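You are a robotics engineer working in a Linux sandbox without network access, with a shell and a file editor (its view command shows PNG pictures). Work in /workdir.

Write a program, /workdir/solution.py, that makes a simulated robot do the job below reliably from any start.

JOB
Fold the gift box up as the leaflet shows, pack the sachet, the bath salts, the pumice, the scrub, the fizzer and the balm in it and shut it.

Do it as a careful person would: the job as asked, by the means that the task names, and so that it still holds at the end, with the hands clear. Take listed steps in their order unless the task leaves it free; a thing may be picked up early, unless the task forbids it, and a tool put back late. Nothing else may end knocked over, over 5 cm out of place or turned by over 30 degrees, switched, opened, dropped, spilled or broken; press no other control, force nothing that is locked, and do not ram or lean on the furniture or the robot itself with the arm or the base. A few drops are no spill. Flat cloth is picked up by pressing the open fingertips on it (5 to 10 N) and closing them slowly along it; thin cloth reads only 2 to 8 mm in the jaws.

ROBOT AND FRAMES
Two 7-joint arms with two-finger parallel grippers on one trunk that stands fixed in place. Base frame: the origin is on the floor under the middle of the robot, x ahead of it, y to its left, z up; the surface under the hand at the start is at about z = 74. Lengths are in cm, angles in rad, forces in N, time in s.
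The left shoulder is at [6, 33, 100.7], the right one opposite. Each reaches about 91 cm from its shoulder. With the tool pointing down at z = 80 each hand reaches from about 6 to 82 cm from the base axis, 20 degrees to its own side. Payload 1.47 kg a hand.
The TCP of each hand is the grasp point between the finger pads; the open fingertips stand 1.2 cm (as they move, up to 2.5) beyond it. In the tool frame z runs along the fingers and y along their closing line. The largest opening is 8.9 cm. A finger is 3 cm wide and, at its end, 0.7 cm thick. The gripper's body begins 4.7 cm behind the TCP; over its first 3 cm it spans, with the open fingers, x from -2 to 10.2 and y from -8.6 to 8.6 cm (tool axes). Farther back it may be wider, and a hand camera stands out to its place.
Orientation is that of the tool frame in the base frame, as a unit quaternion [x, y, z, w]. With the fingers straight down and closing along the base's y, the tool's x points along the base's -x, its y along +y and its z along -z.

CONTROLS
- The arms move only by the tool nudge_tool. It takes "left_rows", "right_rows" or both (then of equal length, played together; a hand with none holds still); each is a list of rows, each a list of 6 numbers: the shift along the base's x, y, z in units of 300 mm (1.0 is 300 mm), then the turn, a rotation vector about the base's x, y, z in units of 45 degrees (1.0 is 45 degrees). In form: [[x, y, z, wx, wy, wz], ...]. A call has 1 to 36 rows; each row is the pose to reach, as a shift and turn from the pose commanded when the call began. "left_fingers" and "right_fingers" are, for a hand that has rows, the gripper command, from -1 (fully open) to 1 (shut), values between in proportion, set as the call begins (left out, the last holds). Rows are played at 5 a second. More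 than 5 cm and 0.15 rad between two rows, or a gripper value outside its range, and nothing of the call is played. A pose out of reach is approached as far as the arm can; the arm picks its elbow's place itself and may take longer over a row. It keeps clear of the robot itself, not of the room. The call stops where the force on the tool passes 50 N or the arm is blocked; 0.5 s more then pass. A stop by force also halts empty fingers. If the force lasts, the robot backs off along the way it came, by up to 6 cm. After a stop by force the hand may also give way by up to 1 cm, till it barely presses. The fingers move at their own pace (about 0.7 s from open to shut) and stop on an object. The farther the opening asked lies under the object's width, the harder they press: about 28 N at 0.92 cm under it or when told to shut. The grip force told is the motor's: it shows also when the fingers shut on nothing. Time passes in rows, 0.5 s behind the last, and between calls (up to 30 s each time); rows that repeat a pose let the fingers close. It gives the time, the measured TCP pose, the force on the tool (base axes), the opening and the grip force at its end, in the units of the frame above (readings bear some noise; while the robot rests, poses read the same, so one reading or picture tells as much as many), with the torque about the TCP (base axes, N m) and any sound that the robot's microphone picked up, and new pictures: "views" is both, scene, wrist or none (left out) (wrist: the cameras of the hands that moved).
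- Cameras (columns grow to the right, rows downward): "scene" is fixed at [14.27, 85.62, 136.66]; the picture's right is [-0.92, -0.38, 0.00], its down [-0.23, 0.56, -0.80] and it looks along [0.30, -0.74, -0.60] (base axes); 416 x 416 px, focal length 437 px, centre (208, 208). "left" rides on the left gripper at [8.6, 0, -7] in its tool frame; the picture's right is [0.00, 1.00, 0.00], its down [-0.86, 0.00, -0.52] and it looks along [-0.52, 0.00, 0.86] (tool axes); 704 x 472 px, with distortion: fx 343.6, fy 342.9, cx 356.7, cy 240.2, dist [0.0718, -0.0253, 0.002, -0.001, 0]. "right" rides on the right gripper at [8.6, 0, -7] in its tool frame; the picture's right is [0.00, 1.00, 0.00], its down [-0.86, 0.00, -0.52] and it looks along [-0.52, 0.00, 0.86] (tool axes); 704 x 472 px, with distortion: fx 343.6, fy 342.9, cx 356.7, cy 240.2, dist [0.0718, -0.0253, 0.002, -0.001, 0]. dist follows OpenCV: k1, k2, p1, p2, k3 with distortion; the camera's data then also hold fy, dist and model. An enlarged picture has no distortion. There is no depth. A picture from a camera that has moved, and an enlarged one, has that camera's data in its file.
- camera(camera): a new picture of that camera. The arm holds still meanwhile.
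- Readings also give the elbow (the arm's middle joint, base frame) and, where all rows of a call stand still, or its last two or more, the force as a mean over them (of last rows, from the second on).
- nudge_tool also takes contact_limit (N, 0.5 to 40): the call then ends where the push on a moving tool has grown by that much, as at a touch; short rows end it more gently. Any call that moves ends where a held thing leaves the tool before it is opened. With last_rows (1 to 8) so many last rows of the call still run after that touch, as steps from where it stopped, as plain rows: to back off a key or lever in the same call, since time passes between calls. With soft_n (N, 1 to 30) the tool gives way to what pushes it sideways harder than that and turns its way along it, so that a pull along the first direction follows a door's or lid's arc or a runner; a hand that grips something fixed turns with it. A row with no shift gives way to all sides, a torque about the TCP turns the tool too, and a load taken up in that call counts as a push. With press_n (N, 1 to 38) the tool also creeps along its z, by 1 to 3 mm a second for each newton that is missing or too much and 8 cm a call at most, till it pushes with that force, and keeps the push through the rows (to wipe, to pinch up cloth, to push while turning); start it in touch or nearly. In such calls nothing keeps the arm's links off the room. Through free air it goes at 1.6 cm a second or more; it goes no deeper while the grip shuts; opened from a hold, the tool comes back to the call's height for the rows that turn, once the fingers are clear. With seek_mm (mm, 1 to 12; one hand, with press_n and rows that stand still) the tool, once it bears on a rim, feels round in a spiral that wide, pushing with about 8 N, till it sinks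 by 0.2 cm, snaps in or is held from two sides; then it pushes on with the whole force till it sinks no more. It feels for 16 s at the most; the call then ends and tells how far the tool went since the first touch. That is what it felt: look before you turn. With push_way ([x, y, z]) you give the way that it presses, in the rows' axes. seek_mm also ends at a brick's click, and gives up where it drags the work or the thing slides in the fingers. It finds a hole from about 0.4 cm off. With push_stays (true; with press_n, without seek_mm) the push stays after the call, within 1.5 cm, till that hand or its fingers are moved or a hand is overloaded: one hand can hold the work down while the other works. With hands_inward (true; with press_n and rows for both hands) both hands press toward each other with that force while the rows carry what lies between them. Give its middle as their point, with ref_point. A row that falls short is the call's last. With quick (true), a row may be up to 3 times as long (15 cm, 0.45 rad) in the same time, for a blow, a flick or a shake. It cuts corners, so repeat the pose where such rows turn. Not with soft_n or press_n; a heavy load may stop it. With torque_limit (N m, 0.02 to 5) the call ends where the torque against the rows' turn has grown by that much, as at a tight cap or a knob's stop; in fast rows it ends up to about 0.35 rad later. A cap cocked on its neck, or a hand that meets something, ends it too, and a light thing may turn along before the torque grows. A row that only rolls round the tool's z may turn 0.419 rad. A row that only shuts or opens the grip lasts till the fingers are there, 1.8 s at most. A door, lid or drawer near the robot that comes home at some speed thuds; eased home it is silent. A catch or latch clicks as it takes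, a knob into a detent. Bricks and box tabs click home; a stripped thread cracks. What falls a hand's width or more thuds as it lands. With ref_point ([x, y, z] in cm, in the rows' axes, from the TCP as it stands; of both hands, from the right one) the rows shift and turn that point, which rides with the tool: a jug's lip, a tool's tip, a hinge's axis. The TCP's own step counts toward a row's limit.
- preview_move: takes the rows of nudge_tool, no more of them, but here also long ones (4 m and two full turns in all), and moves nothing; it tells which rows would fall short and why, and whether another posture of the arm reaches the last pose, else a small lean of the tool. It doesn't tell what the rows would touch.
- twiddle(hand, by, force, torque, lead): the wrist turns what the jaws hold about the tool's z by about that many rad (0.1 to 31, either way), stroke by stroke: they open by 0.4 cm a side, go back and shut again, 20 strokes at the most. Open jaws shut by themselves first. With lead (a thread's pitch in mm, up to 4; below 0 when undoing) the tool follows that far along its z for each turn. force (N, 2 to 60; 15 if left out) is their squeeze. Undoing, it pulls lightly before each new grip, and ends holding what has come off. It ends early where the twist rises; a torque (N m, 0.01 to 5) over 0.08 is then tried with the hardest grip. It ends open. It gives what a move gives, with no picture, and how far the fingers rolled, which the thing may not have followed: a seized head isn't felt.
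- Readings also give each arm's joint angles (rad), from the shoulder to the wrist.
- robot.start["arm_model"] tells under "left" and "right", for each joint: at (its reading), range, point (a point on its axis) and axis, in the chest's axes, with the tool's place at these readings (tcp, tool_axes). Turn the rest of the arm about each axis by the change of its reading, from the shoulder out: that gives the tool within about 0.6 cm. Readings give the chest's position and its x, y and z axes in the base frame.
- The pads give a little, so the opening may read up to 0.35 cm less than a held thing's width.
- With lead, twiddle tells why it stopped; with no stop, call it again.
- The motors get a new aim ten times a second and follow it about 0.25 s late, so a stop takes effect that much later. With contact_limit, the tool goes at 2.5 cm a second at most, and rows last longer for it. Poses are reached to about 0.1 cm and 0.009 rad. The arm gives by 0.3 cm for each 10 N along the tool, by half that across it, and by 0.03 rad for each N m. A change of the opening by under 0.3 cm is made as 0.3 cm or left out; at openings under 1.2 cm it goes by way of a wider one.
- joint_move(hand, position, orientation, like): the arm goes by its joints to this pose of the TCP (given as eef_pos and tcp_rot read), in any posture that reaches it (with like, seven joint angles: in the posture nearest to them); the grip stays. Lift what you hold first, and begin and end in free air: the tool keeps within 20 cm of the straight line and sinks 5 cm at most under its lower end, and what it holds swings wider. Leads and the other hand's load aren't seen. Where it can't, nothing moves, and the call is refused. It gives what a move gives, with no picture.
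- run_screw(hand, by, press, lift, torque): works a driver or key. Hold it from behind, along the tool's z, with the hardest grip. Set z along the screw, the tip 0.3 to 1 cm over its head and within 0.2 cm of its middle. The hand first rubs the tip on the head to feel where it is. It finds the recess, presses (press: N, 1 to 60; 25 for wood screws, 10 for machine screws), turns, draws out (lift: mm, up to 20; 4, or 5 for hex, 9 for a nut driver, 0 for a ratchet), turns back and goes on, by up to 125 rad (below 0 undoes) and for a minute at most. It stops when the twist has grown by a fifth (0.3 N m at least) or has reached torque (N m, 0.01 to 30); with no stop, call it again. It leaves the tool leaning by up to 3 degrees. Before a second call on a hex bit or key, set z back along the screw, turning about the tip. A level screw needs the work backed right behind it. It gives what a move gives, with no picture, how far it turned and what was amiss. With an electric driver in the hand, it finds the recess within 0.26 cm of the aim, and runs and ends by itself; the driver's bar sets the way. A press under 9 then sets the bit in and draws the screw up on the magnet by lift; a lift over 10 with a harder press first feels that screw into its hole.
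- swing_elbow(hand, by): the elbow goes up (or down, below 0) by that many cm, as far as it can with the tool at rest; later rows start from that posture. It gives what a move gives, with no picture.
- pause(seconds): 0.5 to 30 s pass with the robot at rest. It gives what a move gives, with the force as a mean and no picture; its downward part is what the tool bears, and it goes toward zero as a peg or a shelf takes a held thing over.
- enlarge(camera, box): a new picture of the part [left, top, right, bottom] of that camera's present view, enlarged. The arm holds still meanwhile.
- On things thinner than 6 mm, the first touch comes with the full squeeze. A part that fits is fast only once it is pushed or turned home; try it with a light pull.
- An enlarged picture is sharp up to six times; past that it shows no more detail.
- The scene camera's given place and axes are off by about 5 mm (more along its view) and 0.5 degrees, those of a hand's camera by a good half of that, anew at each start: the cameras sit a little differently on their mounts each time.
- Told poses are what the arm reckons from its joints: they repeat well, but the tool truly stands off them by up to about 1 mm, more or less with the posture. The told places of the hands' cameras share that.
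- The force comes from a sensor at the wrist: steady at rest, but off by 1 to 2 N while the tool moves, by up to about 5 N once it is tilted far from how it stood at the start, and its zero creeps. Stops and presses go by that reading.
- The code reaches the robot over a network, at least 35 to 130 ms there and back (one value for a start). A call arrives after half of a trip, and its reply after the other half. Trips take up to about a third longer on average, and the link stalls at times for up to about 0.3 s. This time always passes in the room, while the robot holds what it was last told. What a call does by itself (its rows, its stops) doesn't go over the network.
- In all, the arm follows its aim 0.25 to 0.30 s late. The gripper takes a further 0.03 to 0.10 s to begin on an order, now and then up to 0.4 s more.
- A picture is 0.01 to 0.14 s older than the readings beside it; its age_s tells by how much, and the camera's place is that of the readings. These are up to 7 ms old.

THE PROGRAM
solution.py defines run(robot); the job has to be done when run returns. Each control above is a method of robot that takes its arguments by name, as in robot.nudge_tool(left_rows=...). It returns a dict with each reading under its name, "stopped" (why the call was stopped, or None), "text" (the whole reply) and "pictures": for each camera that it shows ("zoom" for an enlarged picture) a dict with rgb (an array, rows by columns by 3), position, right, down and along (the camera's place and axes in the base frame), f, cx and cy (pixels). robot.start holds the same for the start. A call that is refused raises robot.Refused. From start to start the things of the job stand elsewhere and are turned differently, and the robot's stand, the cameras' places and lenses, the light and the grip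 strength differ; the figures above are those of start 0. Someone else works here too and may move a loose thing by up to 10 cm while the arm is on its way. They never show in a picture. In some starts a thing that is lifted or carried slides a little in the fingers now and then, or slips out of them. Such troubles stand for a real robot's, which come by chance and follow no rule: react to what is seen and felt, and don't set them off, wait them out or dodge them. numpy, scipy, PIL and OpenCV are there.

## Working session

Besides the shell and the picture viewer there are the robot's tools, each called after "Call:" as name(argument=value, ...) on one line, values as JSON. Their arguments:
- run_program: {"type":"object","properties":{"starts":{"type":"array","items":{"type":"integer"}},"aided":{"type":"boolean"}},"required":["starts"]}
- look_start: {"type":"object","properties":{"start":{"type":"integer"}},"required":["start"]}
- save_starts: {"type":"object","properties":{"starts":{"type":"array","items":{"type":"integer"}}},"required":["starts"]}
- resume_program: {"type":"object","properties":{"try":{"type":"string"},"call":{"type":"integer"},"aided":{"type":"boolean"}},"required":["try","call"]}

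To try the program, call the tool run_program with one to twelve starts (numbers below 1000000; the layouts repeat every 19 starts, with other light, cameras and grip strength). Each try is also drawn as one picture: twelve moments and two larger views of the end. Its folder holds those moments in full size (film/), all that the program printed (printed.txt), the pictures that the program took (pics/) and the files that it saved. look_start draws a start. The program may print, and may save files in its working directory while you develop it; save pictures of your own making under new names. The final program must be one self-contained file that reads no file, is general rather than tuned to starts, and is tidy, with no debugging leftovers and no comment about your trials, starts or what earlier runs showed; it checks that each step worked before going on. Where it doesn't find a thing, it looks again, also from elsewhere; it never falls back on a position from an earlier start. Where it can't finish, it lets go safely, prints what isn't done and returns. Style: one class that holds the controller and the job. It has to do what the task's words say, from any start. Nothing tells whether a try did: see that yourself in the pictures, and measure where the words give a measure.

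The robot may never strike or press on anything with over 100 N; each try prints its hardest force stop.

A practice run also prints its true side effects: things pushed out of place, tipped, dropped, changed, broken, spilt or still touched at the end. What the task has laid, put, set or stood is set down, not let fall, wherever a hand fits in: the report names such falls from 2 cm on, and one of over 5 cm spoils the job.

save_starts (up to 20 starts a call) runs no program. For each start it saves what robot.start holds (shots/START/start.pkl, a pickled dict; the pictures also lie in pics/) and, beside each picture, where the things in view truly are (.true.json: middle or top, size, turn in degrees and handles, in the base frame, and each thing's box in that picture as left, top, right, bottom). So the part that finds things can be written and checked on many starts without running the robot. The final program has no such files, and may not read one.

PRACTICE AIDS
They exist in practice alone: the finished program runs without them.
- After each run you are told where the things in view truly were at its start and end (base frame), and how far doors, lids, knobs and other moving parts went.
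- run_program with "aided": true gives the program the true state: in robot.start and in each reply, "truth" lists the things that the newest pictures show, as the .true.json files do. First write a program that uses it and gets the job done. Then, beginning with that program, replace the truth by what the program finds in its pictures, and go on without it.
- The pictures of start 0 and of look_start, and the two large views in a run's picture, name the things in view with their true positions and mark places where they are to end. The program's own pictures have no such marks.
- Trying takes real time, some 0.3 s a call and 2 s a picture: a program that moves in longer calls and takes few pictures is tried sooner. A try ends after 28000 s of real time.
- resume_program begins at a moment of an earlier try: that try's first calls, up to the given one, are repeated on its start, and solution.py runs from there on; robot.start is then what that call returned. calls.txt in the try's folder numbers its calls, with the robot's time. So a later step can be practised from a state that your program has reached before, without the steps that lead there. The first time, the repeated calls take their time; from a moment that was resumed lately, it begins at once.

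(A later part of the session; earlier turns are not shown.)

View /workdir/c094.png

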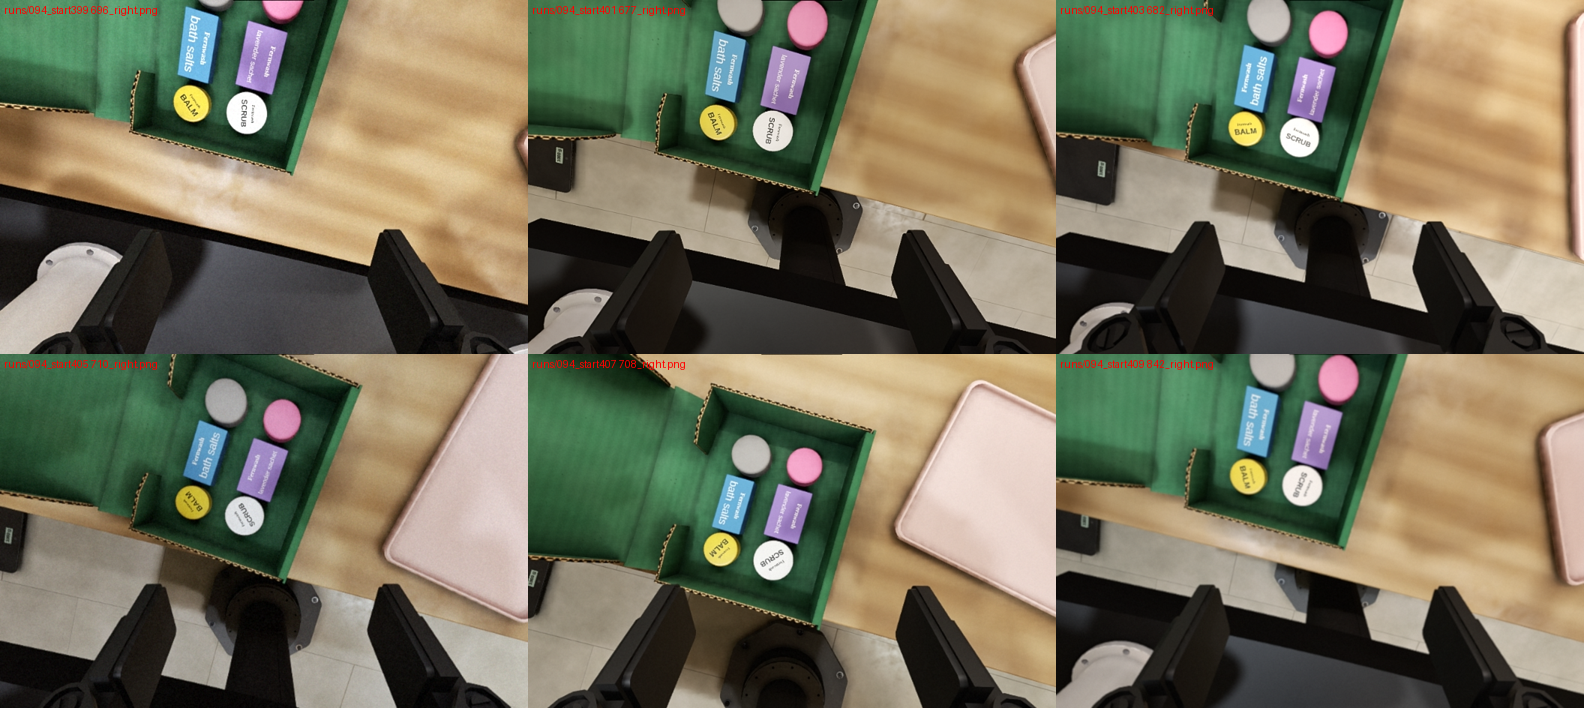

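View /workdir/runs/094_start407/film.png

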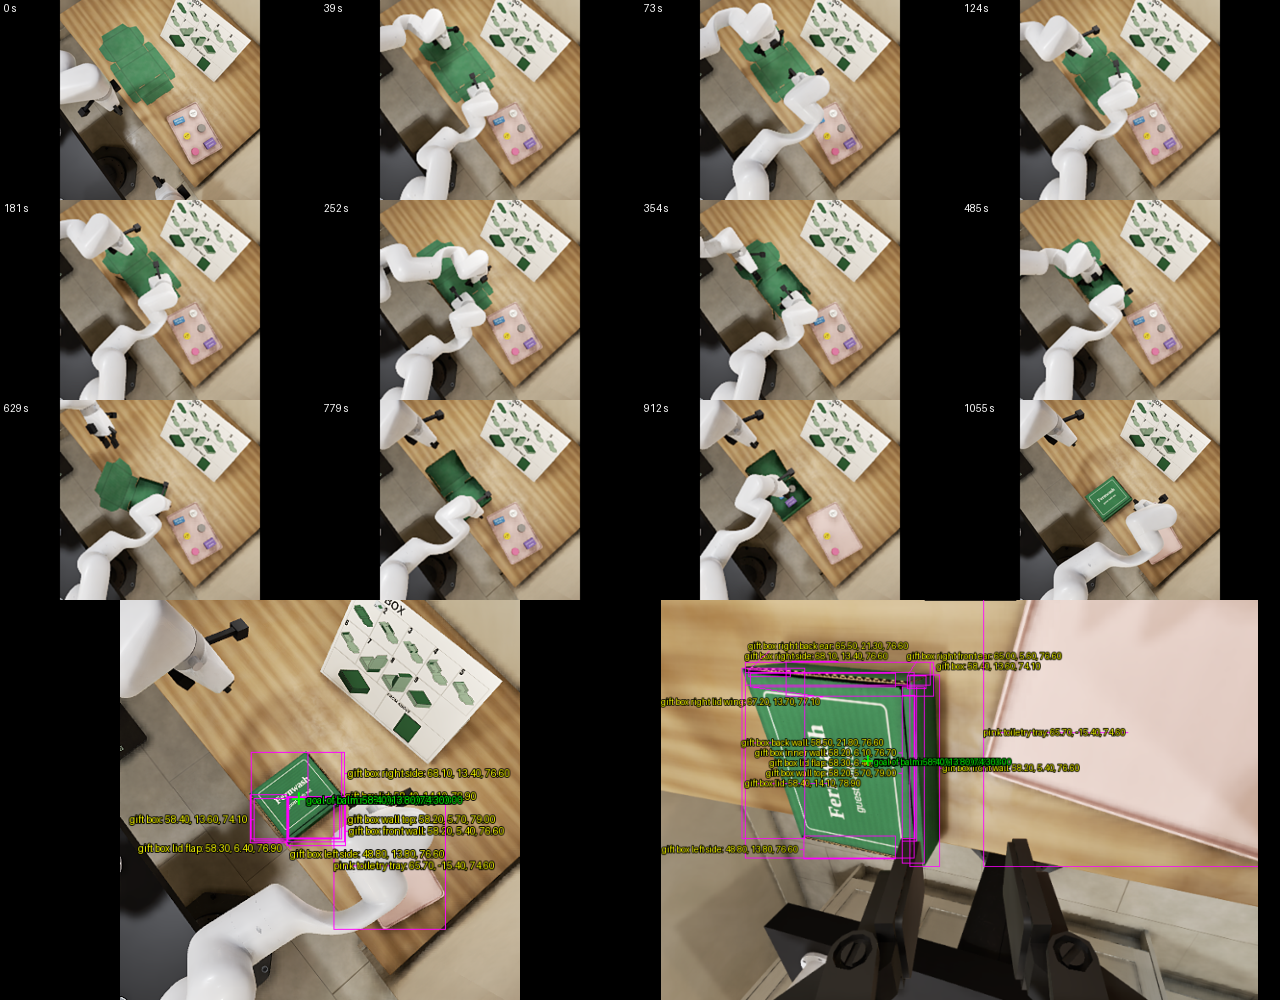

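Call:
run_program(starts=[400,402,404,406,410,413,415], aided=false)

```text
start 400: the program ran to its end; ended at 1163 s after 705 calls; force stops 0; side effects: none; picture: runs/095_start400/film.png
truly, at the start (base frame, cm): gift box middle [67.9, 23.4, 74.1], turned 38.0 degrees; sachet middle [58.6, -13.4, 75.6], turned 65.0 degrees; gift box inside top [67.8, 23.6, 74.3], turned 38.0 degrees; bath salts middle [78.1, -14.5, 75.7], turned 56.0 degrees; pumice middle [66.2, -17.9, 75.5], turned 61.0 degrees; scrub middle [74.0, -22.0, 75.6], turned 53.0 degrees; fizzer middle [62.8, -5.8, 75.6], turned 61.0 degrees; balm middle [70.5, -10.2, 75.4], turned 71.0 degrees; gift box left side middle [58.4, 16.0, 74.1], turned to 0.0 degrees (shut 90.0, open 0.0); gift box left back ear middle [51.9, 24.2, 74.1], turned to 0.0 degrees (shut 90.0, open 0.0); gift box left front ear middle [65.1, 7.5, 74.1], turned to -0.0 degrees (shut 90.0, open 0.0); gift box left lid wing middle [46.2, 33.0, 74.1], turned to 0.0 degrees (shut 90.0, open 0.0); gift box back wall middle [61.3, 31.7, 74.1], turned to -0.0 degrees (shut 90.0, open 0.0); gift box front wall middle [74.4, 15.1, 74.1], turned to -0.0 degrees (shut 90.0, open 0.0); gift box lid middle [55.1, 39.6, 74.1], turned to -0.0 degrees (shut 90.0, open 0.0); gift box wall top middle [76.1, 13.0, 74.1], turned to -0.0 degrees (shut 90.0, open 0.0)
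truly, at the end (base frame, cm): gift box middle [58.3, 14.5, 74.1], turned 0.0 degrees; gift box inside top [58.3, 14.7, 74.3], turned 0.0 degrees; gift box wall top middle [58.3, 6.7, 79.0], turned to 81.7 degrees (shut 90.0, open 0.0); gift box right front ear middle [65.1, 6.7, 76.6], turned to 89.6 degrees (shut 90.0, open 0.0); gift box front wall middle [58.3, 6.3, 76.6], turned to 89.5 degrees (shut 90.0, open 0.0); gift box lid flap middle [58.3, 7.4, 77.0], turned to 88.2 degrees (shut 90.0, open 0.0); gift box inner wall middle [58.3, 7.0, 76.7], turned to 98.8 degrees (shut 90.0, open 0.0); pink toiletry tray middle [68.3, -14.0, 74.6], turned 61.0 degrees; gift box lid middle [58.3, 15.1, 78.9], turned to 90.5 degrees (shut 90.0, open 0.0); gift box right lid wing middle [67.2, 14.7, 77.1], turned to 101.1 degrees (shut 90.0, open 0.0); gift box right side middle [68.0, 14.5, 76.6], turned to 89.1 degrees (shut 90.0, open 0.0); gift box left side middle [48.7, 14.5, 76.6], turned to 90.6 degrees (shut 90.0, open 0.0); gift box right back ear middle [65.3, 22.4, 76.6], turned to 89.5 degrees (shut 90.0, open 0.0); gift box back wall middle [58.4, 22.7, 76.6], turned to 89.5 degrees (shut 90.0, open 0.0); gift box leaflet middle [99.3, 15.0, 87.3], turned -90.0 degrees
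truly, parts that move: gift box left side turns from 90 (shut) to 0 (open) degrees: 0 at the start, 0 to 152.9 on the way, 90.6 at the end; gift box left back ear turns from 90 (shut) to 0 (open) degrees: 0 at the start, -52.7 to 147.6 on the way, 89.6 at the end; gift box left front ear turns from 90 (shut) to 0 (open) degrees: -0 at the start, -52.8 to 148.3 on the way, 89.6 at the end; gift box left lid wing turns from 90 (shut) to 0 (open) degrees: 0 at the start, 0 to 172 on the way, 101.3 at the end; gift box back wall turns from 90 (shut) to 0 (open) degrees: -0 at the start, -0 to 90.6 on the way, 89.5 at the end; gift box front wall turns from 90 (shut) to 0 (open) degrees: -0 at the start, -0 to 90.8 on the way, 89.5 at the end; gift box lid turns from 90 (shut) to 0 (open) degrees: -0 at the start, -0 to 90.5 on the way, 90.5 at the end; gift box wall top turns from 90 (shut) to 0 (open) degrees: -0 at the start, -0 to 98.9 on the way, 81.7 at the end
The box is folded, packed and shut.

start 402: the program ran to its end; ended at 1057 s after 660 calls; force stops 0; side effects: none; picture: runs/095_start402/film.png
truly, at the start (base frame, cm): gift box middle [57.6, 26.9, 74.1], turned -8.0 degrees; sachet middle [55.6, -4.4, 75.6], turned -16.0 degrees; gift box inside top [57.7, 27.0, 74.3], turned -8.0 degrees; bath salts middle [57.4, -23.9, 75.7], turned -25.0 degrees; pumice middle [52.3, -12.6, 75.5], turned -20.0 degrees; scrub middle [49.4, -20.8, 75.6], turned -28.0 degrees; fizzer middle [63.7, -7.4, 75.6], turned -20.0 degrees; balm middle [60.6, -15.6, 75.4], turned -10.0 degrees; gift box left front ear middle [44.2, 17.9, 74.1], turned to -0.0 degrees (shut 90.0, open 0.0); gift box wall top middle [55.8, 13.7, 74.1], turned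 to -0.0 degrees (shut 90.0, open 0.0); gift box front wall middle [56.1, 16.4, 74.1], turned to -0.0 degrees (shut 90.0, open 0.0); gift box left side middle [45.7, 28.6, 74.1], turned to 0.0 degrees (shut 90.0, open 0.0); gift box inner wall middle [55.4, 11.0, 74.1], turned to 0.0 degrees (shut 90.0, open 0.0); gift box left back ear middle [47.2, 39.0, 74.1], turned to 0.0 degrees (shut 90.0, open 0.0); pink toiletry tray middle [56.5, -14.1, 74.6], turned -20.0 degrees; gift box right front ear middle [68.1, 14.5, 74.1], turned to -0.0 degrees (shut 90.0, open 0.0)
truly, at the end (base frame, cm): gift box middle [49.2, 15.5, 74.1], turned -5.0 degrees; gift box inside top [49.2, 15.6, 74.3], turned -5.0 degrees; gift box wall top middle [48.6, 7.7, 79.0], turned to 83.2 degrees (shut 90.0, open 0.0); gift box right front ear middle [55.3, 7.1, 76.6], turned to 89.6 degrees (shut 90.0, open 0.0); gift box front wall middle [48.5, 7.3, 76.6], turned to 89.5 degrees (shut 90.0, open 0.0); gift box lid flap middle [48.6, 8.4, 76.9], turned to 87.5 degrees (shut 90.0, open 0.0); gift box inner wall middle [48.6, 8.0, 76.7], turned to 97.3 degrees (shut 90.0, open 0.0); pink toiletry tray middle [56.5, -14.1, 74.6], turned -20.0 degrees; gift box right lid wing middle [58.3, 15.0, 77.1], turned to 93.5 degrees (shut 90.0, open 0.0); gift box lid middle [49.3, 16.0, 78.9], turned to 91.1 degrees (shut 90.0, open 0.0); gift box right side middle [58.9, 14.7, 76.6], turned to 89.2 degrees (shut 90.0, open 0.0); gift box left lid wing middle [40.4, 16.5, 77.1], turned to 100.7 degrees (shut 90.0, open 0.0); gift box left side middle [39.6, 16.3, 76.6], turned to 90.0 degrees (shut 90.0, open 0.0); gift box right back ear middle [56.9, 22.7, 76.6], turned to 89.5 degrees (shut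 90.0, open 0.0); gift box back wall middle [49.9, 23.6, 76.6], turned to 89.2 degrees (shut 90.0, open 0.0); gift box leaflet middle [89.9, 12.3, 87.3], turned -72.0 degrees
truly, parts that move: gift box left front ear turns from 90 (shut) to 0 (open) degrees: -0 at the start, -59.8 to 147.1 on the way, 89.6 at the end; gift box wall top turns from 90 (shut) to 0 (open) degrees: -0 at the start, -0 to 98.3 on the way, 83.2 at the end; gift box front wall turns from 90 (shut) to 0 (open) degrees: -0 at the start, -0 to 90.6 on the way, 89.5 at the end; gift box left side turns from 90 (shut) to 0 (open) degrees: 0 at the start, 0 to 155 on the way, 90 at the end; gift box inner wall turns from 90 (shut) to 0 (open) degrees: 0 at the start, 0 to 110.2 on the way, 97.3 at the end; gift box left back ear turns from 90 (shut) to 0 (open) degrees: 0 at the start, -59.8 to 147.4 on the way, 89.5 at the end; gift box right front ear turns from 90 (shut) to 0 (open) degrees: -0 at the start, -27.9 to 144.1 on the way, 89.6 at the end; gift box back wall turns from 90 (shut) to 0 (open) degrees: -0 at the start, -0 to 90.6 on the way, 89.2 at the end
The box is folded, packed and shut.

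start 404: the program ran to its end; ended at 1084 s after 678 calls; force stops 0; side effects: none; picture: runs/095_start404/film.png
truly, at the start (base frame, cm): gift box middle [44.0, 20.7, 74.1], turned 35.0 degrees; sachet middle [57.7, -27.7, 75.6], turned -167.0 degrees; gift box inside top [43.9, 20.8, 74.3], turned 35.0 degrees; bath salts middle [46.6, -11.7, 75.7], turned -176.0 degrees; pumice middle [56.6, -19.0, 75.5], turned -171.0 degrees; scrub middle [55.1, -10.3, 75.6], turned -179.0 degrees; fizzer middle [49.2, -29.1, 75.6], turned -171.0 degrees; balm middle [47.9, -20.4, 75.4], turned -161.0 degrees; gift box front wall middle [50.1, 12.0, 74.1], turned to -0.0 degrees (shut 90.0, open 0.0); gift box wall top middle [51.7, 9.8, 74.1], turned to -0.0 degrees (shut 90.0, open 0.0); gift box left front ear middle [40.3, 5.0, 74.1], turned to -0.0 degrees (shut 90.0, open 0.0); gift box inner wall middle [53.2, 7.6, 74.1], turned to -0.0 degrees (shut 90.0, open 0.0); gift box left side middle [34.2, 13.8, 74.1], turned to 0.0 degrees (shut 90.0, open 0.0); pink toiletry tray middle [52.2, -19.7, 74.6], turned -171.0 degrees; gift box right front ear middle [60.1, 18.8, 74.1], turned to -0.0 degrees (shut 90.0, open 0.0); gift box right side middle [53.9, 27.6, 74.1], turned to 0.0 degrees (shut 90.0, open 0.0)
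truly, at the end (base frame, cm): gift box middle [43.2, 18.7, 74.1], turned 0.0 degrees; gift box inside top [43.2, 18.9, 74.3], turned 0.0 degrees; gift box wall top middle [43.1, 10.8, 79.0], turned to 81.3 degrees (shut 90.0, open 0.0); gift box right front ear middle [49.9, 10.8, 76.6], turned to 89.6 degrees (shut 90.0, open 0.0); gift box front wall middle [43.1, 10.5, 76.6], turned to 89.5 degrees (shut 90.0, open 0.0); gift box lid flap middle [43.1, 11.6, 77.0], turned to 88.8 degrees (shut 90.0, open 0.0); gift box inner wall middle [43.1, 11.2, 76.7], turned to 98.3 degrees (shut 90.0, open 0.0); gift box lid middle [43.2, 19.2, 79.0], turned to 90.6 degrees (shut 90.0, open 0.0); gift box right lid wing middle [52.0, 18.9, 77.1], turned to 101.2 degrees (shut 90.0, open 0.0); gift box right side middle [52.9, 18.6, 76.6], turned to 89.1 degrees (shut 90.0, open 0.0); pink toiletry tray middle [52.2, -19.7, 74.6], turned -171.0 degrees; gift box left lid wing middle [34.4, 19.0, 77.1], turned to 101.0 degrees (shut 90.0, open 0.0); gift box left side middle [33.6, 18.8, 76.6], turned to 91.0 degrees (shut 90.0, open 0.0); gift box right back ear middle [50.2, 26.5, 76.6], turned to 89.5 degrees (shut 90.0, open 0.0); gift box back wall middle [43.3, 26.9, 76.6], turned to 89.3 degrees (shut 90.0, open 0.0); gift box leaflet middle [76.8, 24.4, 87.3], turned -80.0 degrees
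truly, parts that move: gift box front wall turns from 90 (shut) to 0 (open) degrees: -0 at the start, -0 to 90.7 on the way, 89.5 at the end; gift box wall top turns from 90 (shut) to 0 (open) degrees: -0 at the start, -0 to 98.7 on the way, 81.3 at the end; gift box left front ear turns from 90 (shut) to 0 (open) degrees: -0 at the start, -55.7 to 153.3 on the way, 89.6 at the end; gift box inner wall turns from 90 (shut) to 0 (open) degrees: -0 at the start, -0 to 109.9 on the way, 98.3 at the end; gift box left side turns from 90 (shut) to 0 (open) degrees: 0 at the start, 0 to 153.7 on the way, 91 at the end; gift box right front ear turns from 90 (shut) to 0 (open) degrees: -0 at the start, -27.9 to 142.9 on the way, 89.6 at the end; gift box right side turns from 90 (shut) to 0 (open) degrees: 0 at the start, 0 to 146.6 on the way, 89.1 at the end; gift box right back ear turns from 90 (shut) to 0 (open) degrees: 0 at the start, -27.9 to 145.5 on the way, 89.5 at the end
the near wall: the edge of the near wall slipped off the pad
The box is folded, packed and shut.

start 406: the program ran to its end; ended at 1139 s after 739 calls; force stops 0; side effects: none; picture: runs/095_start406/film.png
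truly, at the start (base frame, cm): gift box middle [42.4, 7.2, 74.1], turned -6.0 degrees; sachet middle [46.4, -22.9, 75.6], turned 9.0 degrees; gift box inside top [42.4, 7.3, 74.3], turned -6.0 degrees; bath salts middle [56.4, -39.7, 75.7], turned 0.0 degrees; pumice middle [47.0, -31.7, 75.5], turned 5.0 degrees; scrub middle [47.8, -40.4, 75.6], turned -3.0 degrees; fizzer middle [55.1, -22.1, 75.6], turned 5.0 degrees; balm middle [55.7, -30.9, 75.4], turned 15.0 degrees; gift box front wall middle [41.3, -3.4, 74.1], turned to -0.0 degrees (shut 90.0, open 0.0); gift box wall top middle [41.0, -6.1, 74.1], turned to -0.0 degrees (shut 90.0, open 0.0); gift box inner wall middle [40.8, -8.8, 74.1], turned to 0.0 degrees (shut 90.0, open 0.0); gift box left front ear middle [29.3, -2.3, 74.1], turned to -0.0 degrees (shut 90.0, open 0.0); pink toiletry tray middle [51.4, -31.3, 74.6], turned 5.0 degrees; gift box right front ear middle [53.3, -4.7, 74.1], turned to -0.0 degrees (shut 90.0, open 0.0); gift box left side middle [30.4, 8.4, 74.1], turned to 0.0 degrees (shut 90.0, open 0.0); gift box right side middle [54.4, 6.0, 74.1], turned to 0.0 degrees (shut 90.0, open 0.0)
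truly, at the end (base frame, cm): gift box middle [43.2, 18.4, 74.1], turned 0.0 degrees; gift box inside top [43.2, 18.6, 74.3], turned 0.0 degrees; gift box wall top middle [43.2, 10.5, 79.0], turned to 84.0 degrees (shut 90.0, open 0.0); gift box right front ear middle [50.0, 10.6, 76.6], turned to 89.6 degrees (shut 90.0, open 0.0); gift box front wall middle [43.2, 10.2, 76.6], turned to 89.5 degrees (shut 90.0, open 0.0); gift box lid flap middle [43.2, 11.2, 76.9], turned to 88.3 degrees (shut 90.0, open 0.0); gift box inner wall middle [43.2, 10.9, 76.7], turned to 96.3 degrees (shut 90.0, open 0.0); gift box lid middle [43.2, 18.9, 78.9], turned to 90.6 degrees (shut 90.0, open 0.0); gift box leaflet middle [70.1, 10.2, 87.3], turned -98.0 degrees; gift box right lid wing middle [52.0, 18.7, 77.1], turned to 101.1 degrees (shut 90.0, open 0.0); gift box right side middle [52.8, 18.5, 76.6], turned to 89.2 degrees (shut 90.0, open 0.0); gift box left lid wing middle [34.3, 18.6, 77.1], turned to 101.3 degrees (shut 90.0, open 0.0); gift box left side middle [33.5, 18.3, 76.6], turned to 90.3 degrees (shut 90.0, open 0.0); gift box right back ear middle [50.1, 26.3, 76.6], turned to 89.6 degrees (shut 90.0, open 0.0); gift box back wall middle [43.1, 26.6, 76.6], turned to 89.6 degrees (shut 90.0, open 0.0); pink toiletry tray middle [51.4, -31.3, 74.6], turned 5.0 degrees
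truly, parts that move: gift box front wall turns from 90 (shut) to 0 (open) degrees: -0 at the start, -0 to 90.5 on the way, 89.5 at the end; gift box wall top turns from 90 (shut) to 0 (open) degrees: -0 at the start, -0 to 97.7 on the way, 84 at the end; gift box inner wall turns from 90 (shut) to 0 (open) degrees: 0 at the start, 0 to 108.8 on the way, 96.3 at the end; gift box left front ear turns from 90 (shut) to 0 (open) degrees: -0 at the start, -66.9 to 148.4 on the way, 89.6 at the end; gift box right front ear turns from 90 (shut) to 0 (open) degrees: -0 at the start, -27.9 to 147.1 on the way, 89.6 at the end; gift box left side turns from 90 (shut) to 0 (open) degrees: 0 at the start, 0 to 157.2 on the way, 90.3 at the end; gift box right side turns from 90 (shut) to 0 (open) degrees: 0 at the start, 0 to 146.3 on the way, 89.2 at the end; gift box lid turns from 90 (shut) to 0 (open) degrees: 0 at the start, 0 to 90.6 on the way, 90.6 at the end
packing the scrub: the jaws have missed it
The box is folded, packed and shut.

start 410: the program ran to its end; ended at 1183 s after 773 calls; force stops 0; side effects: none; picture: runs/095_start410/film.png
truly, at the start (base frame, cm): gift box middle [38.5, 17.1, 74.1], turned 4.0 degrees; sachet middle [57.0, -16.2, 75.6], turned -91.0 degrees; gift box inside top [38.5, 17.2, 74.3], turned 4.0 degrees; bath salts middle [38.7, -23.1, 75.7], turned -100.0 degrees; pumice middle [48.2, -15.2, 75.5], turned -95.0 degrees; scrub middle [39.5, -14.5, 75.6], turned -103.0 degrees; fizzer middle [56.2, -24.8, 75.6], turned -95.0 degrees; balm middle [47.4, -24.0, 75.4], turned -85.0 degrees; gift box leaflet middle [65.5, 15.9, 87.3], turned -98.0 degrees; pink toiletry tray middle [47.8, -19.6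, 74.6], turned -95.0 degrees; gift box right front ear middle [51.2, 7.1, 74.1], turned to -0.0 degrees (shut 90.0, open 0.0); gift box right side middle [50.5, 17.9, 74.1], turned to 0.0 degrees (shut 90.0, open 0.0); gift box front wall middle [39.2, 6.5, 74.1], turned to -0.0 degrees (shut 90.0, open 0.0); gift box wall top middle [39.4, 3.8, 74.1], turned to -0.0 degrees (shut 90.0, open 0.0); gift box inner wall middle [39.5, 1.1, 74.1], turned to 0.0 degrees (shut 90.0, open 0.0); gift box right back ear middle [49.8, 28.4, 74.1], turned to 0.0 degrees (shut 90.0, open 0.0)
truly, at the end (base frame, cm): gift box middle [38.1, 19.7, 74.1], turned 0.0 degrees; gift box inside top [38.1, 19.9, 74.3], turned 0.0 degrees; gift box wall top middle [38.1, 11.9, 79.0], turned to 80.7 degrees (shut 90.0, open 0.0); gift box right front ear middle [44.9, 11.9, 76.6], turned to 89.6 degrees (shut 90.0, open 0.0); gift box front wall middle [38.1, 11.6, 76.6], turned to 89.5 degrees (shut 90.0, open 0.0); gift box inner wall middle [38.1, 12.2, 76.7], turned to 98.9 degrees (shut 90.0, open 0.0); gift box lid flap middle [38.1, 12.6, 76.9], turned to 87.8 degrees (shut 90.0, open 0.0); gift box lid middle [38.1, 20.3, 78.9], turned to 91.5 degrees (shut 90.0, open 0.0); gift box right lid wing middle [47.0, 20.0, 77.1], turned to 101.0 degrees (shut 90.0, open 0.0); gift box right side middle [47.8, 19.7, 76.6], turned to 89.2 degrees (shut 90.0, open 0.0); gift box leaflet middle [65.5, 15.9, 87.3], turned -98.0 degrees; pink toiletry tray middle [47.8, -19.6, 74.6], turned -95.0 degrees; gift box left side middle [28.6, 19.8, 76.6], turned to 91.5 degrees (shut 90.0, open 0.0); gift box right back ear middle [45.2, 27.6, 76.6], turned to 89.5 degrees (shut 90.0, open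 0.0); gift box back wall middle [38.2, 28.0, 76.6], turned to 88.8 degrees (shut 90.0, open 0.0)
truly, parts that move: gift box right front ear turns from 90 (shut) to 0 (open) degrees: -0 at the start, -27.9 to 142.6 on the way, 89.6 at the end; gift box right side turns from 90 (shut) to 0 (open) degrees: 0 at the start, 0 to 146.7 on the way, 89.2 at the end; gift box front wall turns from 90 (shut) to 0 (open) degrees: -0 at the start, -0 to 90.7 on the way, 89.5 at the end; gift box wall top turns from 90 (shut) to 0 (open) degrees: -0 at the start, -0 to 98.4 on the way, 80.7 at the end; gift box inner wall turns from 90 (shut) to 0 (open) degrees: 0 at the start, 0 to 109.8 on the way, 98.9 at the end; gift box right back ear turns from 90 (shut) to 0 (open) degrees: 0 at the start, -27.9 to 145.7 on the way, 89.5 at the end; gift box lid turns from 90 (shut) to 0 (open) degrees: 0 at the start, 0 to 91.5 on the way, 91.5 at the end; gift box back wall turns from 90 (shut) to 0 (open) degrees: -0 at the start, -0 to 90.6 on the way, 88.8 at the end
calibrating the hands: the pictures of the blank disagree
calibrating the hands: the pictures of the blank disagree
The box is folded, packed and shut.

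start 413: the program ran to its end; ended at 1011 s after 678 calls; force stops 0; side effects: none; picture: runs/095_start413/film.png
truly, at the start (base frame, cm): gift box middle [33.8, 13.2, 74.1], turned -10.0 degrees; sachet middle [26.6, -21.1, 75.6], turned 16.0 degrees; gift box inside top [33.9, 13.3, 74.3], turned -10.0 degrees; bath salts middle [38.7, -36.5, 75.7], turned 7.0 degrees; pumice middle [28.3, -29.7, 75.5], turned 12.0 degrees; scrub middle [30.3, -38.3, 75.6], turned 4.0 degrees; fizzer middle [35.1, -19.2, 75.6], turned 12.0 degrees; balm middle [36.9, -27.8, 75.4], turned 22.0 degrees; gift box leaflet middle [67.4, 9.1, 87.3], turned -96.0 degrees; gift box right front ear middle [43.8, 0.5, 74.1], turned to -0.0 degrees (shut 90.0, open 0.0); gift box right side middle [45.7, 11.1, 74.1], turned to 0.0 degrees (shut 90.0, open 0.0); gift box right back ear middle [47.5, 21.4, 74.1], turned to 0.0 degrees (shut 90.0, open 0.0); gift box front wall middle [32.0, 2.7, 74.1], turned to -0.0 degrees (shut 90.0, open 0.0); gift box wall top middle [31.5, 0.1, 74.1], turned to -0.0 degrees (shut 90.0, open 0.0); gift box inner wall middle [31.0, -2.6, 74.1], turned to 0.0 degrees (shut 90.0, open 0.0); gift box back wall middle [35.7, 23.6, 74.1], turned to -0.0 degrees (shut 90.0, open 0.0)
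truly, at the end (base frame, cm): gift box middle [36.9, 22.9, 74.1], turned 0.0 degrees; sachet middle [37.2, 20.4, 75.3], turned 0.0 degrees; gift box inside top [36.9, 23.1, 74.3], turned 0.0 degrees; bath salts middle [36.6, 26.3, 75.4], turned 0.0 degrees; pumice middle [28.4, -29.1, 75.5], turned 11.0 degrees; scrub middle [30.3, -38.3, 75.6], turned 4.0 degrees; fizzer middle [35.1, -19.2, 75.6], turned 12.0 degrees; balm middle [36.9, -27.8, 75.4], turned 22.0 degrees; pink toiletry tray middle [32.6, -28.8, 74.6], turned 12.0 degrees; gift box lid flap middle [37.0, 44.6, 90.1], turned to 54.4 degrees (shut 90.0, open 0.0); gift box left lid wing middle [28.1, 39.0, 83.7], turned to 100.8 degrees (shut 90.0, open 0.0); gift box lid middle [37.0, 40.2, 82.3], turned to 21.9 degrees (shut 90.0, open 0.0); gift box right lid wing middle [45.8, 39.0, 83.7], turned to 101.0 degrees (shut 90.0, open 0.0); gift box back wall middle [36.9, 33.2, 75.3], turned to 28.3 degrees (shut 90.0, open 0.0); gift box left back ear middle [30.0, 30.9, 76.5], turned to 87.2 degrees (shut 90.0, open 0.0); gift box right back ear middle [43.9, 30.9, 76.6], turned to 85.4 degrees (shut 90.0, open 0.0)
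truly, parts that move: gift box right front ear turns from 90 (shut) to 0 (open) degrees: -0 at the start, -27.9 to 146.3 on the way, 89.6 at the end; gift box right side turns from 90 (shut) to 0 (open) degrees: 0 at the start, 0 to 146.6 on the way, 88.9 at the end; gift box right back ear turns from 90 (shut) to 0 (open) degrees: 0 at the start, -27.9 to 145.6 on the way, 85.4 at the end; gift box front wall turns from 90 (shut) to 0 (open) degrees: -0 at the start, -0 to 90.5 on the way, 89.5 at the end; gift box wall top turns from 90 (shut) to 0 (open) degrees: -0 at the start, -0 to 97.4 on the way, 80 at the end; gift box inner wall turns from 90 (shut) to 0 (open) degrees: 0 at the start, 0 to 110.3 on the way, 99 at the end; gift box back wall turns from 90 (shut) to 0 (open) degrees: -0 at the start, -0 to 28.3 on the way, 28.3 at the end; gift box lid turns from 90 (shut) to 0 (open) degrees: 0 at the start, 0 to 52.1 on the way, 21.9 at the end
packing the pumice: stopped in row 1 (right hand): the arm was blocked (forearm on something outside); the commanded pose is now the measured one
packing the pumice: stopped in row 2 (right hand): the arm was blocked; the commanded pose is now the measured one
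packing the pumice: stopped in row 3 (right hand): the arm was blocked; the commanded pose is now the measured one
packing the pumice: stopped in row 2 (right hand): the arm was blocked (forearm on something outside); the commanded pose is now the measured one
packing the pumice: stopped in row 2 (right hand): the arm was blocked; the commanded pose is now the measured one
packing the pumice: stopped in row 4 (right hand): the arm was blocked; the commanded pose is now the measured one
packing the pumice: stopped in row 1 (right hand): the arm was blocked; the commanded pose is now the measured one
packing the pumice: stopped in row 2 (right hand): the arm was blocked; the commanded pose is now the measured one
Stopped, since packing the pumice has failed. Not done: packing, shutting the lid

start 415: the program ran to its end; ended at 1201 s after 738 calls; force stops 0; side effects: none; picture: runs/095_start415/film.png
truly, at the start (base frame, cm): gift box middle [58.4, 28.8, 74.1], turned 4.0 degrees; sachet middle [58.5, -5.7, 75.6], turned 6.0 degrees; gift box inside top [58.4, 29.0, 74.3], turned 4.0 degrees; bath salts middle [67.6, -23.0, 75.7], turned -3.0 degrees; pumice middle [58.6, -14.5, 75.5], turned 2.0 degrees; scrub middle [59.0, -23.3, 75.6], turned -6.0 degrees; fizzer middle [67.2, -5.4, 75.6], turned 2.0 degrees; balm middle [67.4, -14.2, 75.4], turned 12.0 degrees; gift box left front ear middle [47.2, 17.2, 74.1], turned to -0.0 degrees (shut 90.0, open 0.0); gift box left side middle [46.4, 28.0, 74.1], turned to 0.0 degrees (shut 90.0, open 0.0); gift box inner wall middle [59.6, 12.9, 74.1], turned to 0.0 degrees (shut 90.0, open 0.0); gift box wall top middle [59.4, 15.6, 74.1], turned to -0.0 degrees (shut 90.0, open 0.0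); gift box front wall middle [59.2, 18.3, 74.1], turned to -0.0 degrees (shut 90.0, open 0.0); gift box left back ear middle [45.7, 38.5, 74.1], turned to 0.0 degrees (shut 90.0, open 0.0)
truly, at the end (base frame, cm): gift box middle [48.1, 14.7, 74.1], turned -6.0 degrees; gift box inside top [48.1, 14.9, 74.3], turned -6.0 degrees; gift box wall top middle [47.3, 6.9, 79.0], turned to 81.6 degrees (shut 90.0, open 0.0); gift box right front ear middle [54.0, 6.2, 76.6], turned to 89.6 degrees (shut 90.0, open 0.0); gift box front wall middle [47.2, 6.6, 76.6], turned to 89.5 degrees (shut 90.0, open 0.0); gift box lid flap middle [47.3, 7.7, 77.0], turned to 86.5 degrees (shut 90.0, open 0.0); gift box inner wall middle [47.3, 7.3, 76.7], turned to 98.9 degrees (shut 90.0, open 0.0); pink toiletry tray middle [63.0, -14.3, 74.6], turned 2.0 degrees; gift box right lid wing middle [57.0, 14.1, 77.1], turned to 100.8 degrees (shut 90.0, open 0.0); gift box right side middle [57.7, 13.7, 76.6], turned to 89.2 degrees (shut 90.0, open 0.0); gift box lid middle [48.2, 15.4, 78.9], turned to 91.9 degrees (shut 90.0, open 0.0); gift box left lid wing middle [39.4, 16.0, 77.1], turned to 101.3 degrees (shut 90.0, open 0.0); gift box left side middle [38.5, 15.8, 76.6], turned to 90.0 degrees (shut 90.0, open 0.0); gift box right back ear middle [55.9, 21.8, 76.6], turned to 89.4 degrees (shut 90.0, open 0.0); gift box back wall middle [49.0, 22.9, 76.6], turned to 88.2 degrees (shut 90.0, open 0.0); gift box leaflet middle [85.6, 20.6, 87.3], turned -94.0 degrees
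truly, parts that move: gift box left front ear turns from 90 (shut) to 0 (open) degrees: -0 at the start, -58.6 to 146.7 on the way, 89.6 at the end; gift box left side turns from 90 (shut) to 0 (open) degrees: 0 at the start, 0 to 154.6 on the way, 90 at the end; gift box inner wall turns from 90 (shut) to 0 (open) degrees: 0 at the start, 0 to 107.9 on the way, 98.9 at the end; gift box wall top turns from 90 (shut) to 0 (open) degrees: -0 at the start, -0 to 98.5 on the way, 81.6 at the end; gift box front wall turns from 90 (shut) to 0 (open) degrees: -0 at the start, -0 to 90.6 on the way, 89.5 at the end; gift box left back ear turns from 90 (shut) to 0 (open) degrees: 0 at the start, -58.5 to 148.4 on the way, 89.5 at the end; gift box lid turns from 90 (shut) to 0 (open) degrees: 0 at the start, 0 to 91.9 on the way, 91.9 at the end; gift box back wall turns from 90 (shut) to 0 (open) degrees: -0 at the start, -0.5 to 90.5 on the way, 88.2 at the end
packing the scrub: stopped in row 7 (right hand): the held thing left the tool; the commanded pose is now the measured one
packing the fizzer: the jaws have missed it
The box is folded, packed and shut.
```

View /workdir/runs/095_start413/film.png

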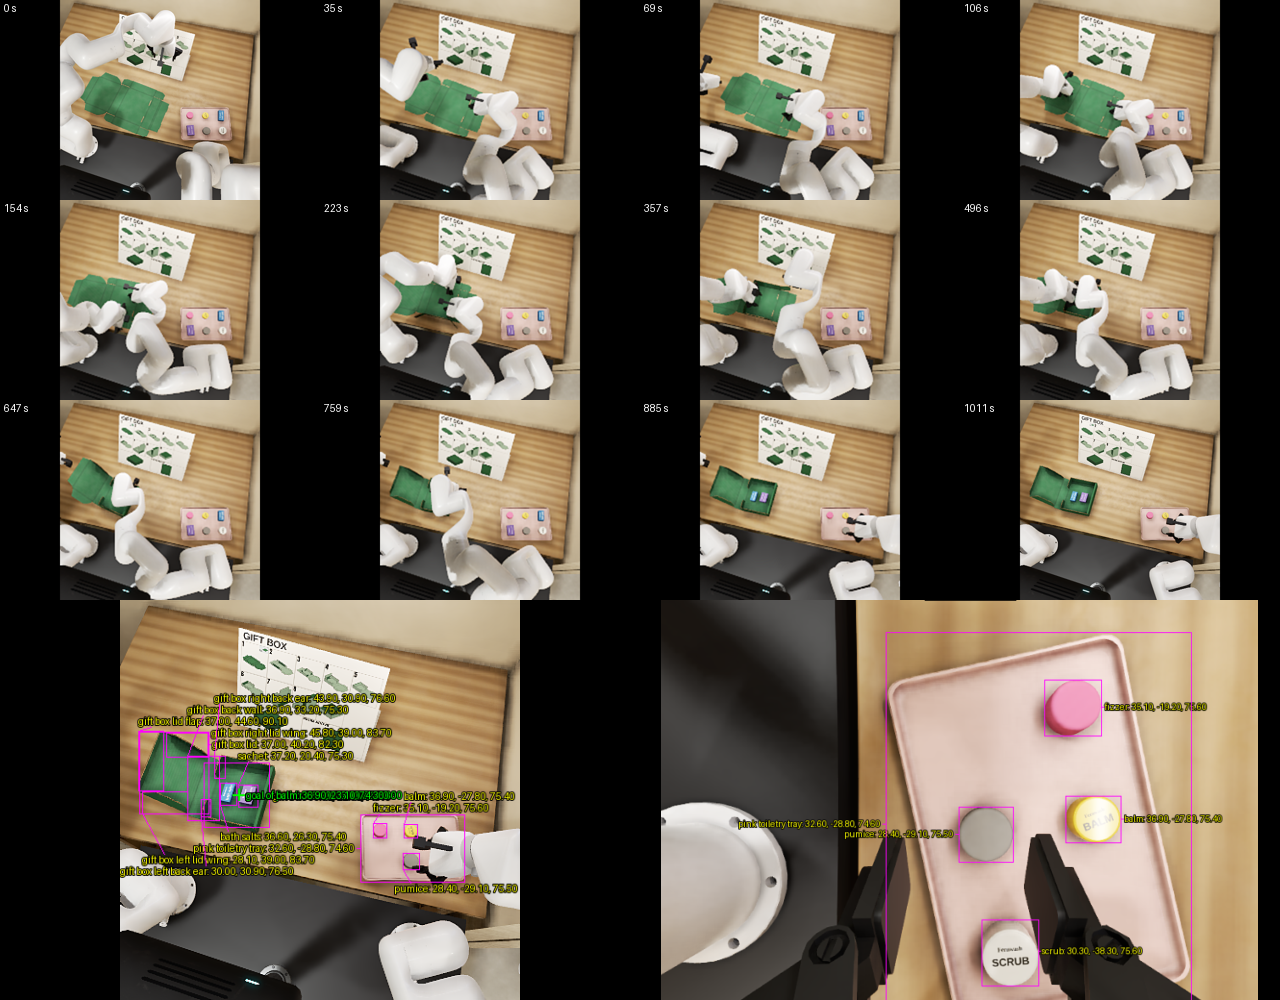

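```bash
cd /workdir && cp solution.py final_v1.py && tail -150 runs/095_start413/calls.txt | cut -c1-200
```

```text
529 827.1 s nudge_tool
530 828.7 s nudge_tool
531 830.7 s nudge_tool
532 831.8 s nudge_tool
533 832.8 s nudge_tool
534 832.9 s camera
535 833.8 s nudge_tool
536 835.3 s nudge_tool
537 836.9 s nudge_tool
538 838.1 s swing_elbow
539 839.8 s nudge_tool
540 841.1 s swing_elbow
541 842.1 s nudge_tool
542 843.1 s nudge_tool
543 843.1 s camera
544 845.2 s nudge_tool
545 847.4 s nudge_tool
546 849.4 s nudge_tool
547 850.8 s nudge_tool
548 853.2 s swing_elbow
549 854.1 s nudge_tool
550 855.3 s nudge_tool
551 856.9 s nudge_tool
552 857.9 s nudge_tool
553 860.1 s nudge_tool
554 861.7 s nudge_tool
555 862.8 s nudge_tool
556 863.5 s nudge_tool
557 864.7 s nudge_tool
558 865.7 s nudge_tool
559 866.6 s nudge_tool
560 867.5 s nudge_tool
561 868.7 s nudge_tool
562 870.3 s nudge_tool
563 871.3 s nudge_tool
564 872.1 s nudge_tool
565 872.9 s nudge_tool
566 874.1 s nudge_tool
567 875.1 s nudge_tool
568 876.0 s nudge_tool
569 877.0 s nudge_tool
570 878.2 s nudge_tool
571 879.8 s nudge_tool
572 880.8 s nudge_tool
573 881.7 s nudge_tool
574 882.5 s nudge_tool
575 883.6 s nudge_tool
576 884.6 s nudge_tool
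577 885.4 s nudge_tool
578 886.2 s nudge_tool
579 887.5 s nudge_tool
580 888.7 s nudge_tool
581 890.3 s nudge_tool
582 891.2 s nudge_tool
583 892.1 s nudge_tool
584 892.9 s nudge_tool
585 894.1 s nudge_tool
586 895.1 s nudge_tool
587 895.9 s nudge_tool
588 896.9 s nudge_tool
589 897.7 s nudge_tool
590 898.6 s nudge_tool
591 899.8 s nudge_tool
592 901.3 s nudge_tool
593 902.3 s nudge_tool
594 903.2 s nudge_tool
595 904.0 s nudge_tool
596 905.2 s nudge_tool
597 906.2 s nudge_tool
598 906.9 s nudge_tool
599 907.9 s nudge_tool
600 908.7 s nudge_tool
601 909.9 s nudge_tool
602 911.0 s nudge_tool
603 912.6 s nudge_tool
604 913.6 s nudge_tool
605 914.5 s nudge_tool
606 915.3 s nudge_tool
607 916.5 s nudge_tool
608 917.5 s nudge_tool
609 918.3 s nudge_tool
610 922.0 s nudge_tool
611 925.0 s joint_move
612 926.5 s nudge_tool
613 927.6 s swing_elbow
614 928.6 s nudge_tool
615 928.6 s camera
616 928.7 s camera
617 929.6 s nudge_tool
618 931.8 s nudge_tool
619 933.2 s nudge_tool
620 934.2 s nudge_tool
621 934.2 s camera
622 935.0 s nudge_tool
623 936.6 s nudge_tool
624 937.5 s nudge_tool
625 937.6 s camera
626 938.4 s nudge_tool
627 940.8 s nudge_tool
628 942.5 s nudge_tool
629 944.2 s nudge_tool
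630 944.3 s camera
631 945.1 s nudge_tool
632 946.3 s nudge_tool
633 947.3 s nudge_tool
634 947.3 s camera
635 948.1 s nudge_tool
636 949.7 s nudge_tool
637 951.3 s nudge_tool
638 952.3 s nudge_tool
639 952.3 s camera
640 953.2 s nudge_tool
641 954.9 s nudge_tool
642 958.4 s nudge_tool
643 960.4 s joint_move
644 963.5 s nudge_tool
645 967.4 s nudge_tool
646 970.1 s joint_move
647 973.3 s nudge_tool
648 974.3 s nudge_tool
649 974.3 s camera
650 975.7 s nudge_tool
651 977.9 s nudge_tool
652 979.9 s nudge_tool
653 981.2 s nudge_tool
654 983.5 s nudge_tool
655 984.6 s nudge_tool
656 986.2 s nudge_tool
657 987.2 s nudge_tool
658 989.5 s nudge_tool
659 991.1 s nudge_tool
660 992.1 s nudge_tool
661 992.9 s nudge_tool
662 994.0 s nudge_tool
663 995.0 s nudge_tool
664 996.3 s nudge_tool
665 997.1 s nudge_tool
666 998.3 s nudge_tool
667 999.9 s nudge_tool
668 1000.9 s nudge_tool
669 1001.9 s nudge_tool
670 1002.6 s nudge_tool
671 1003.8 s nudge_tool
672 1004.8 s nudge_tool
673 1005.6 s nudge_tool
674 1006.4 s nudge_tool
675 1007.6 s nudge_tool
676 1009.2 s nudge_tool
677 1010.2 s nudge_tool
678 1011.0 s nudge_tool
```

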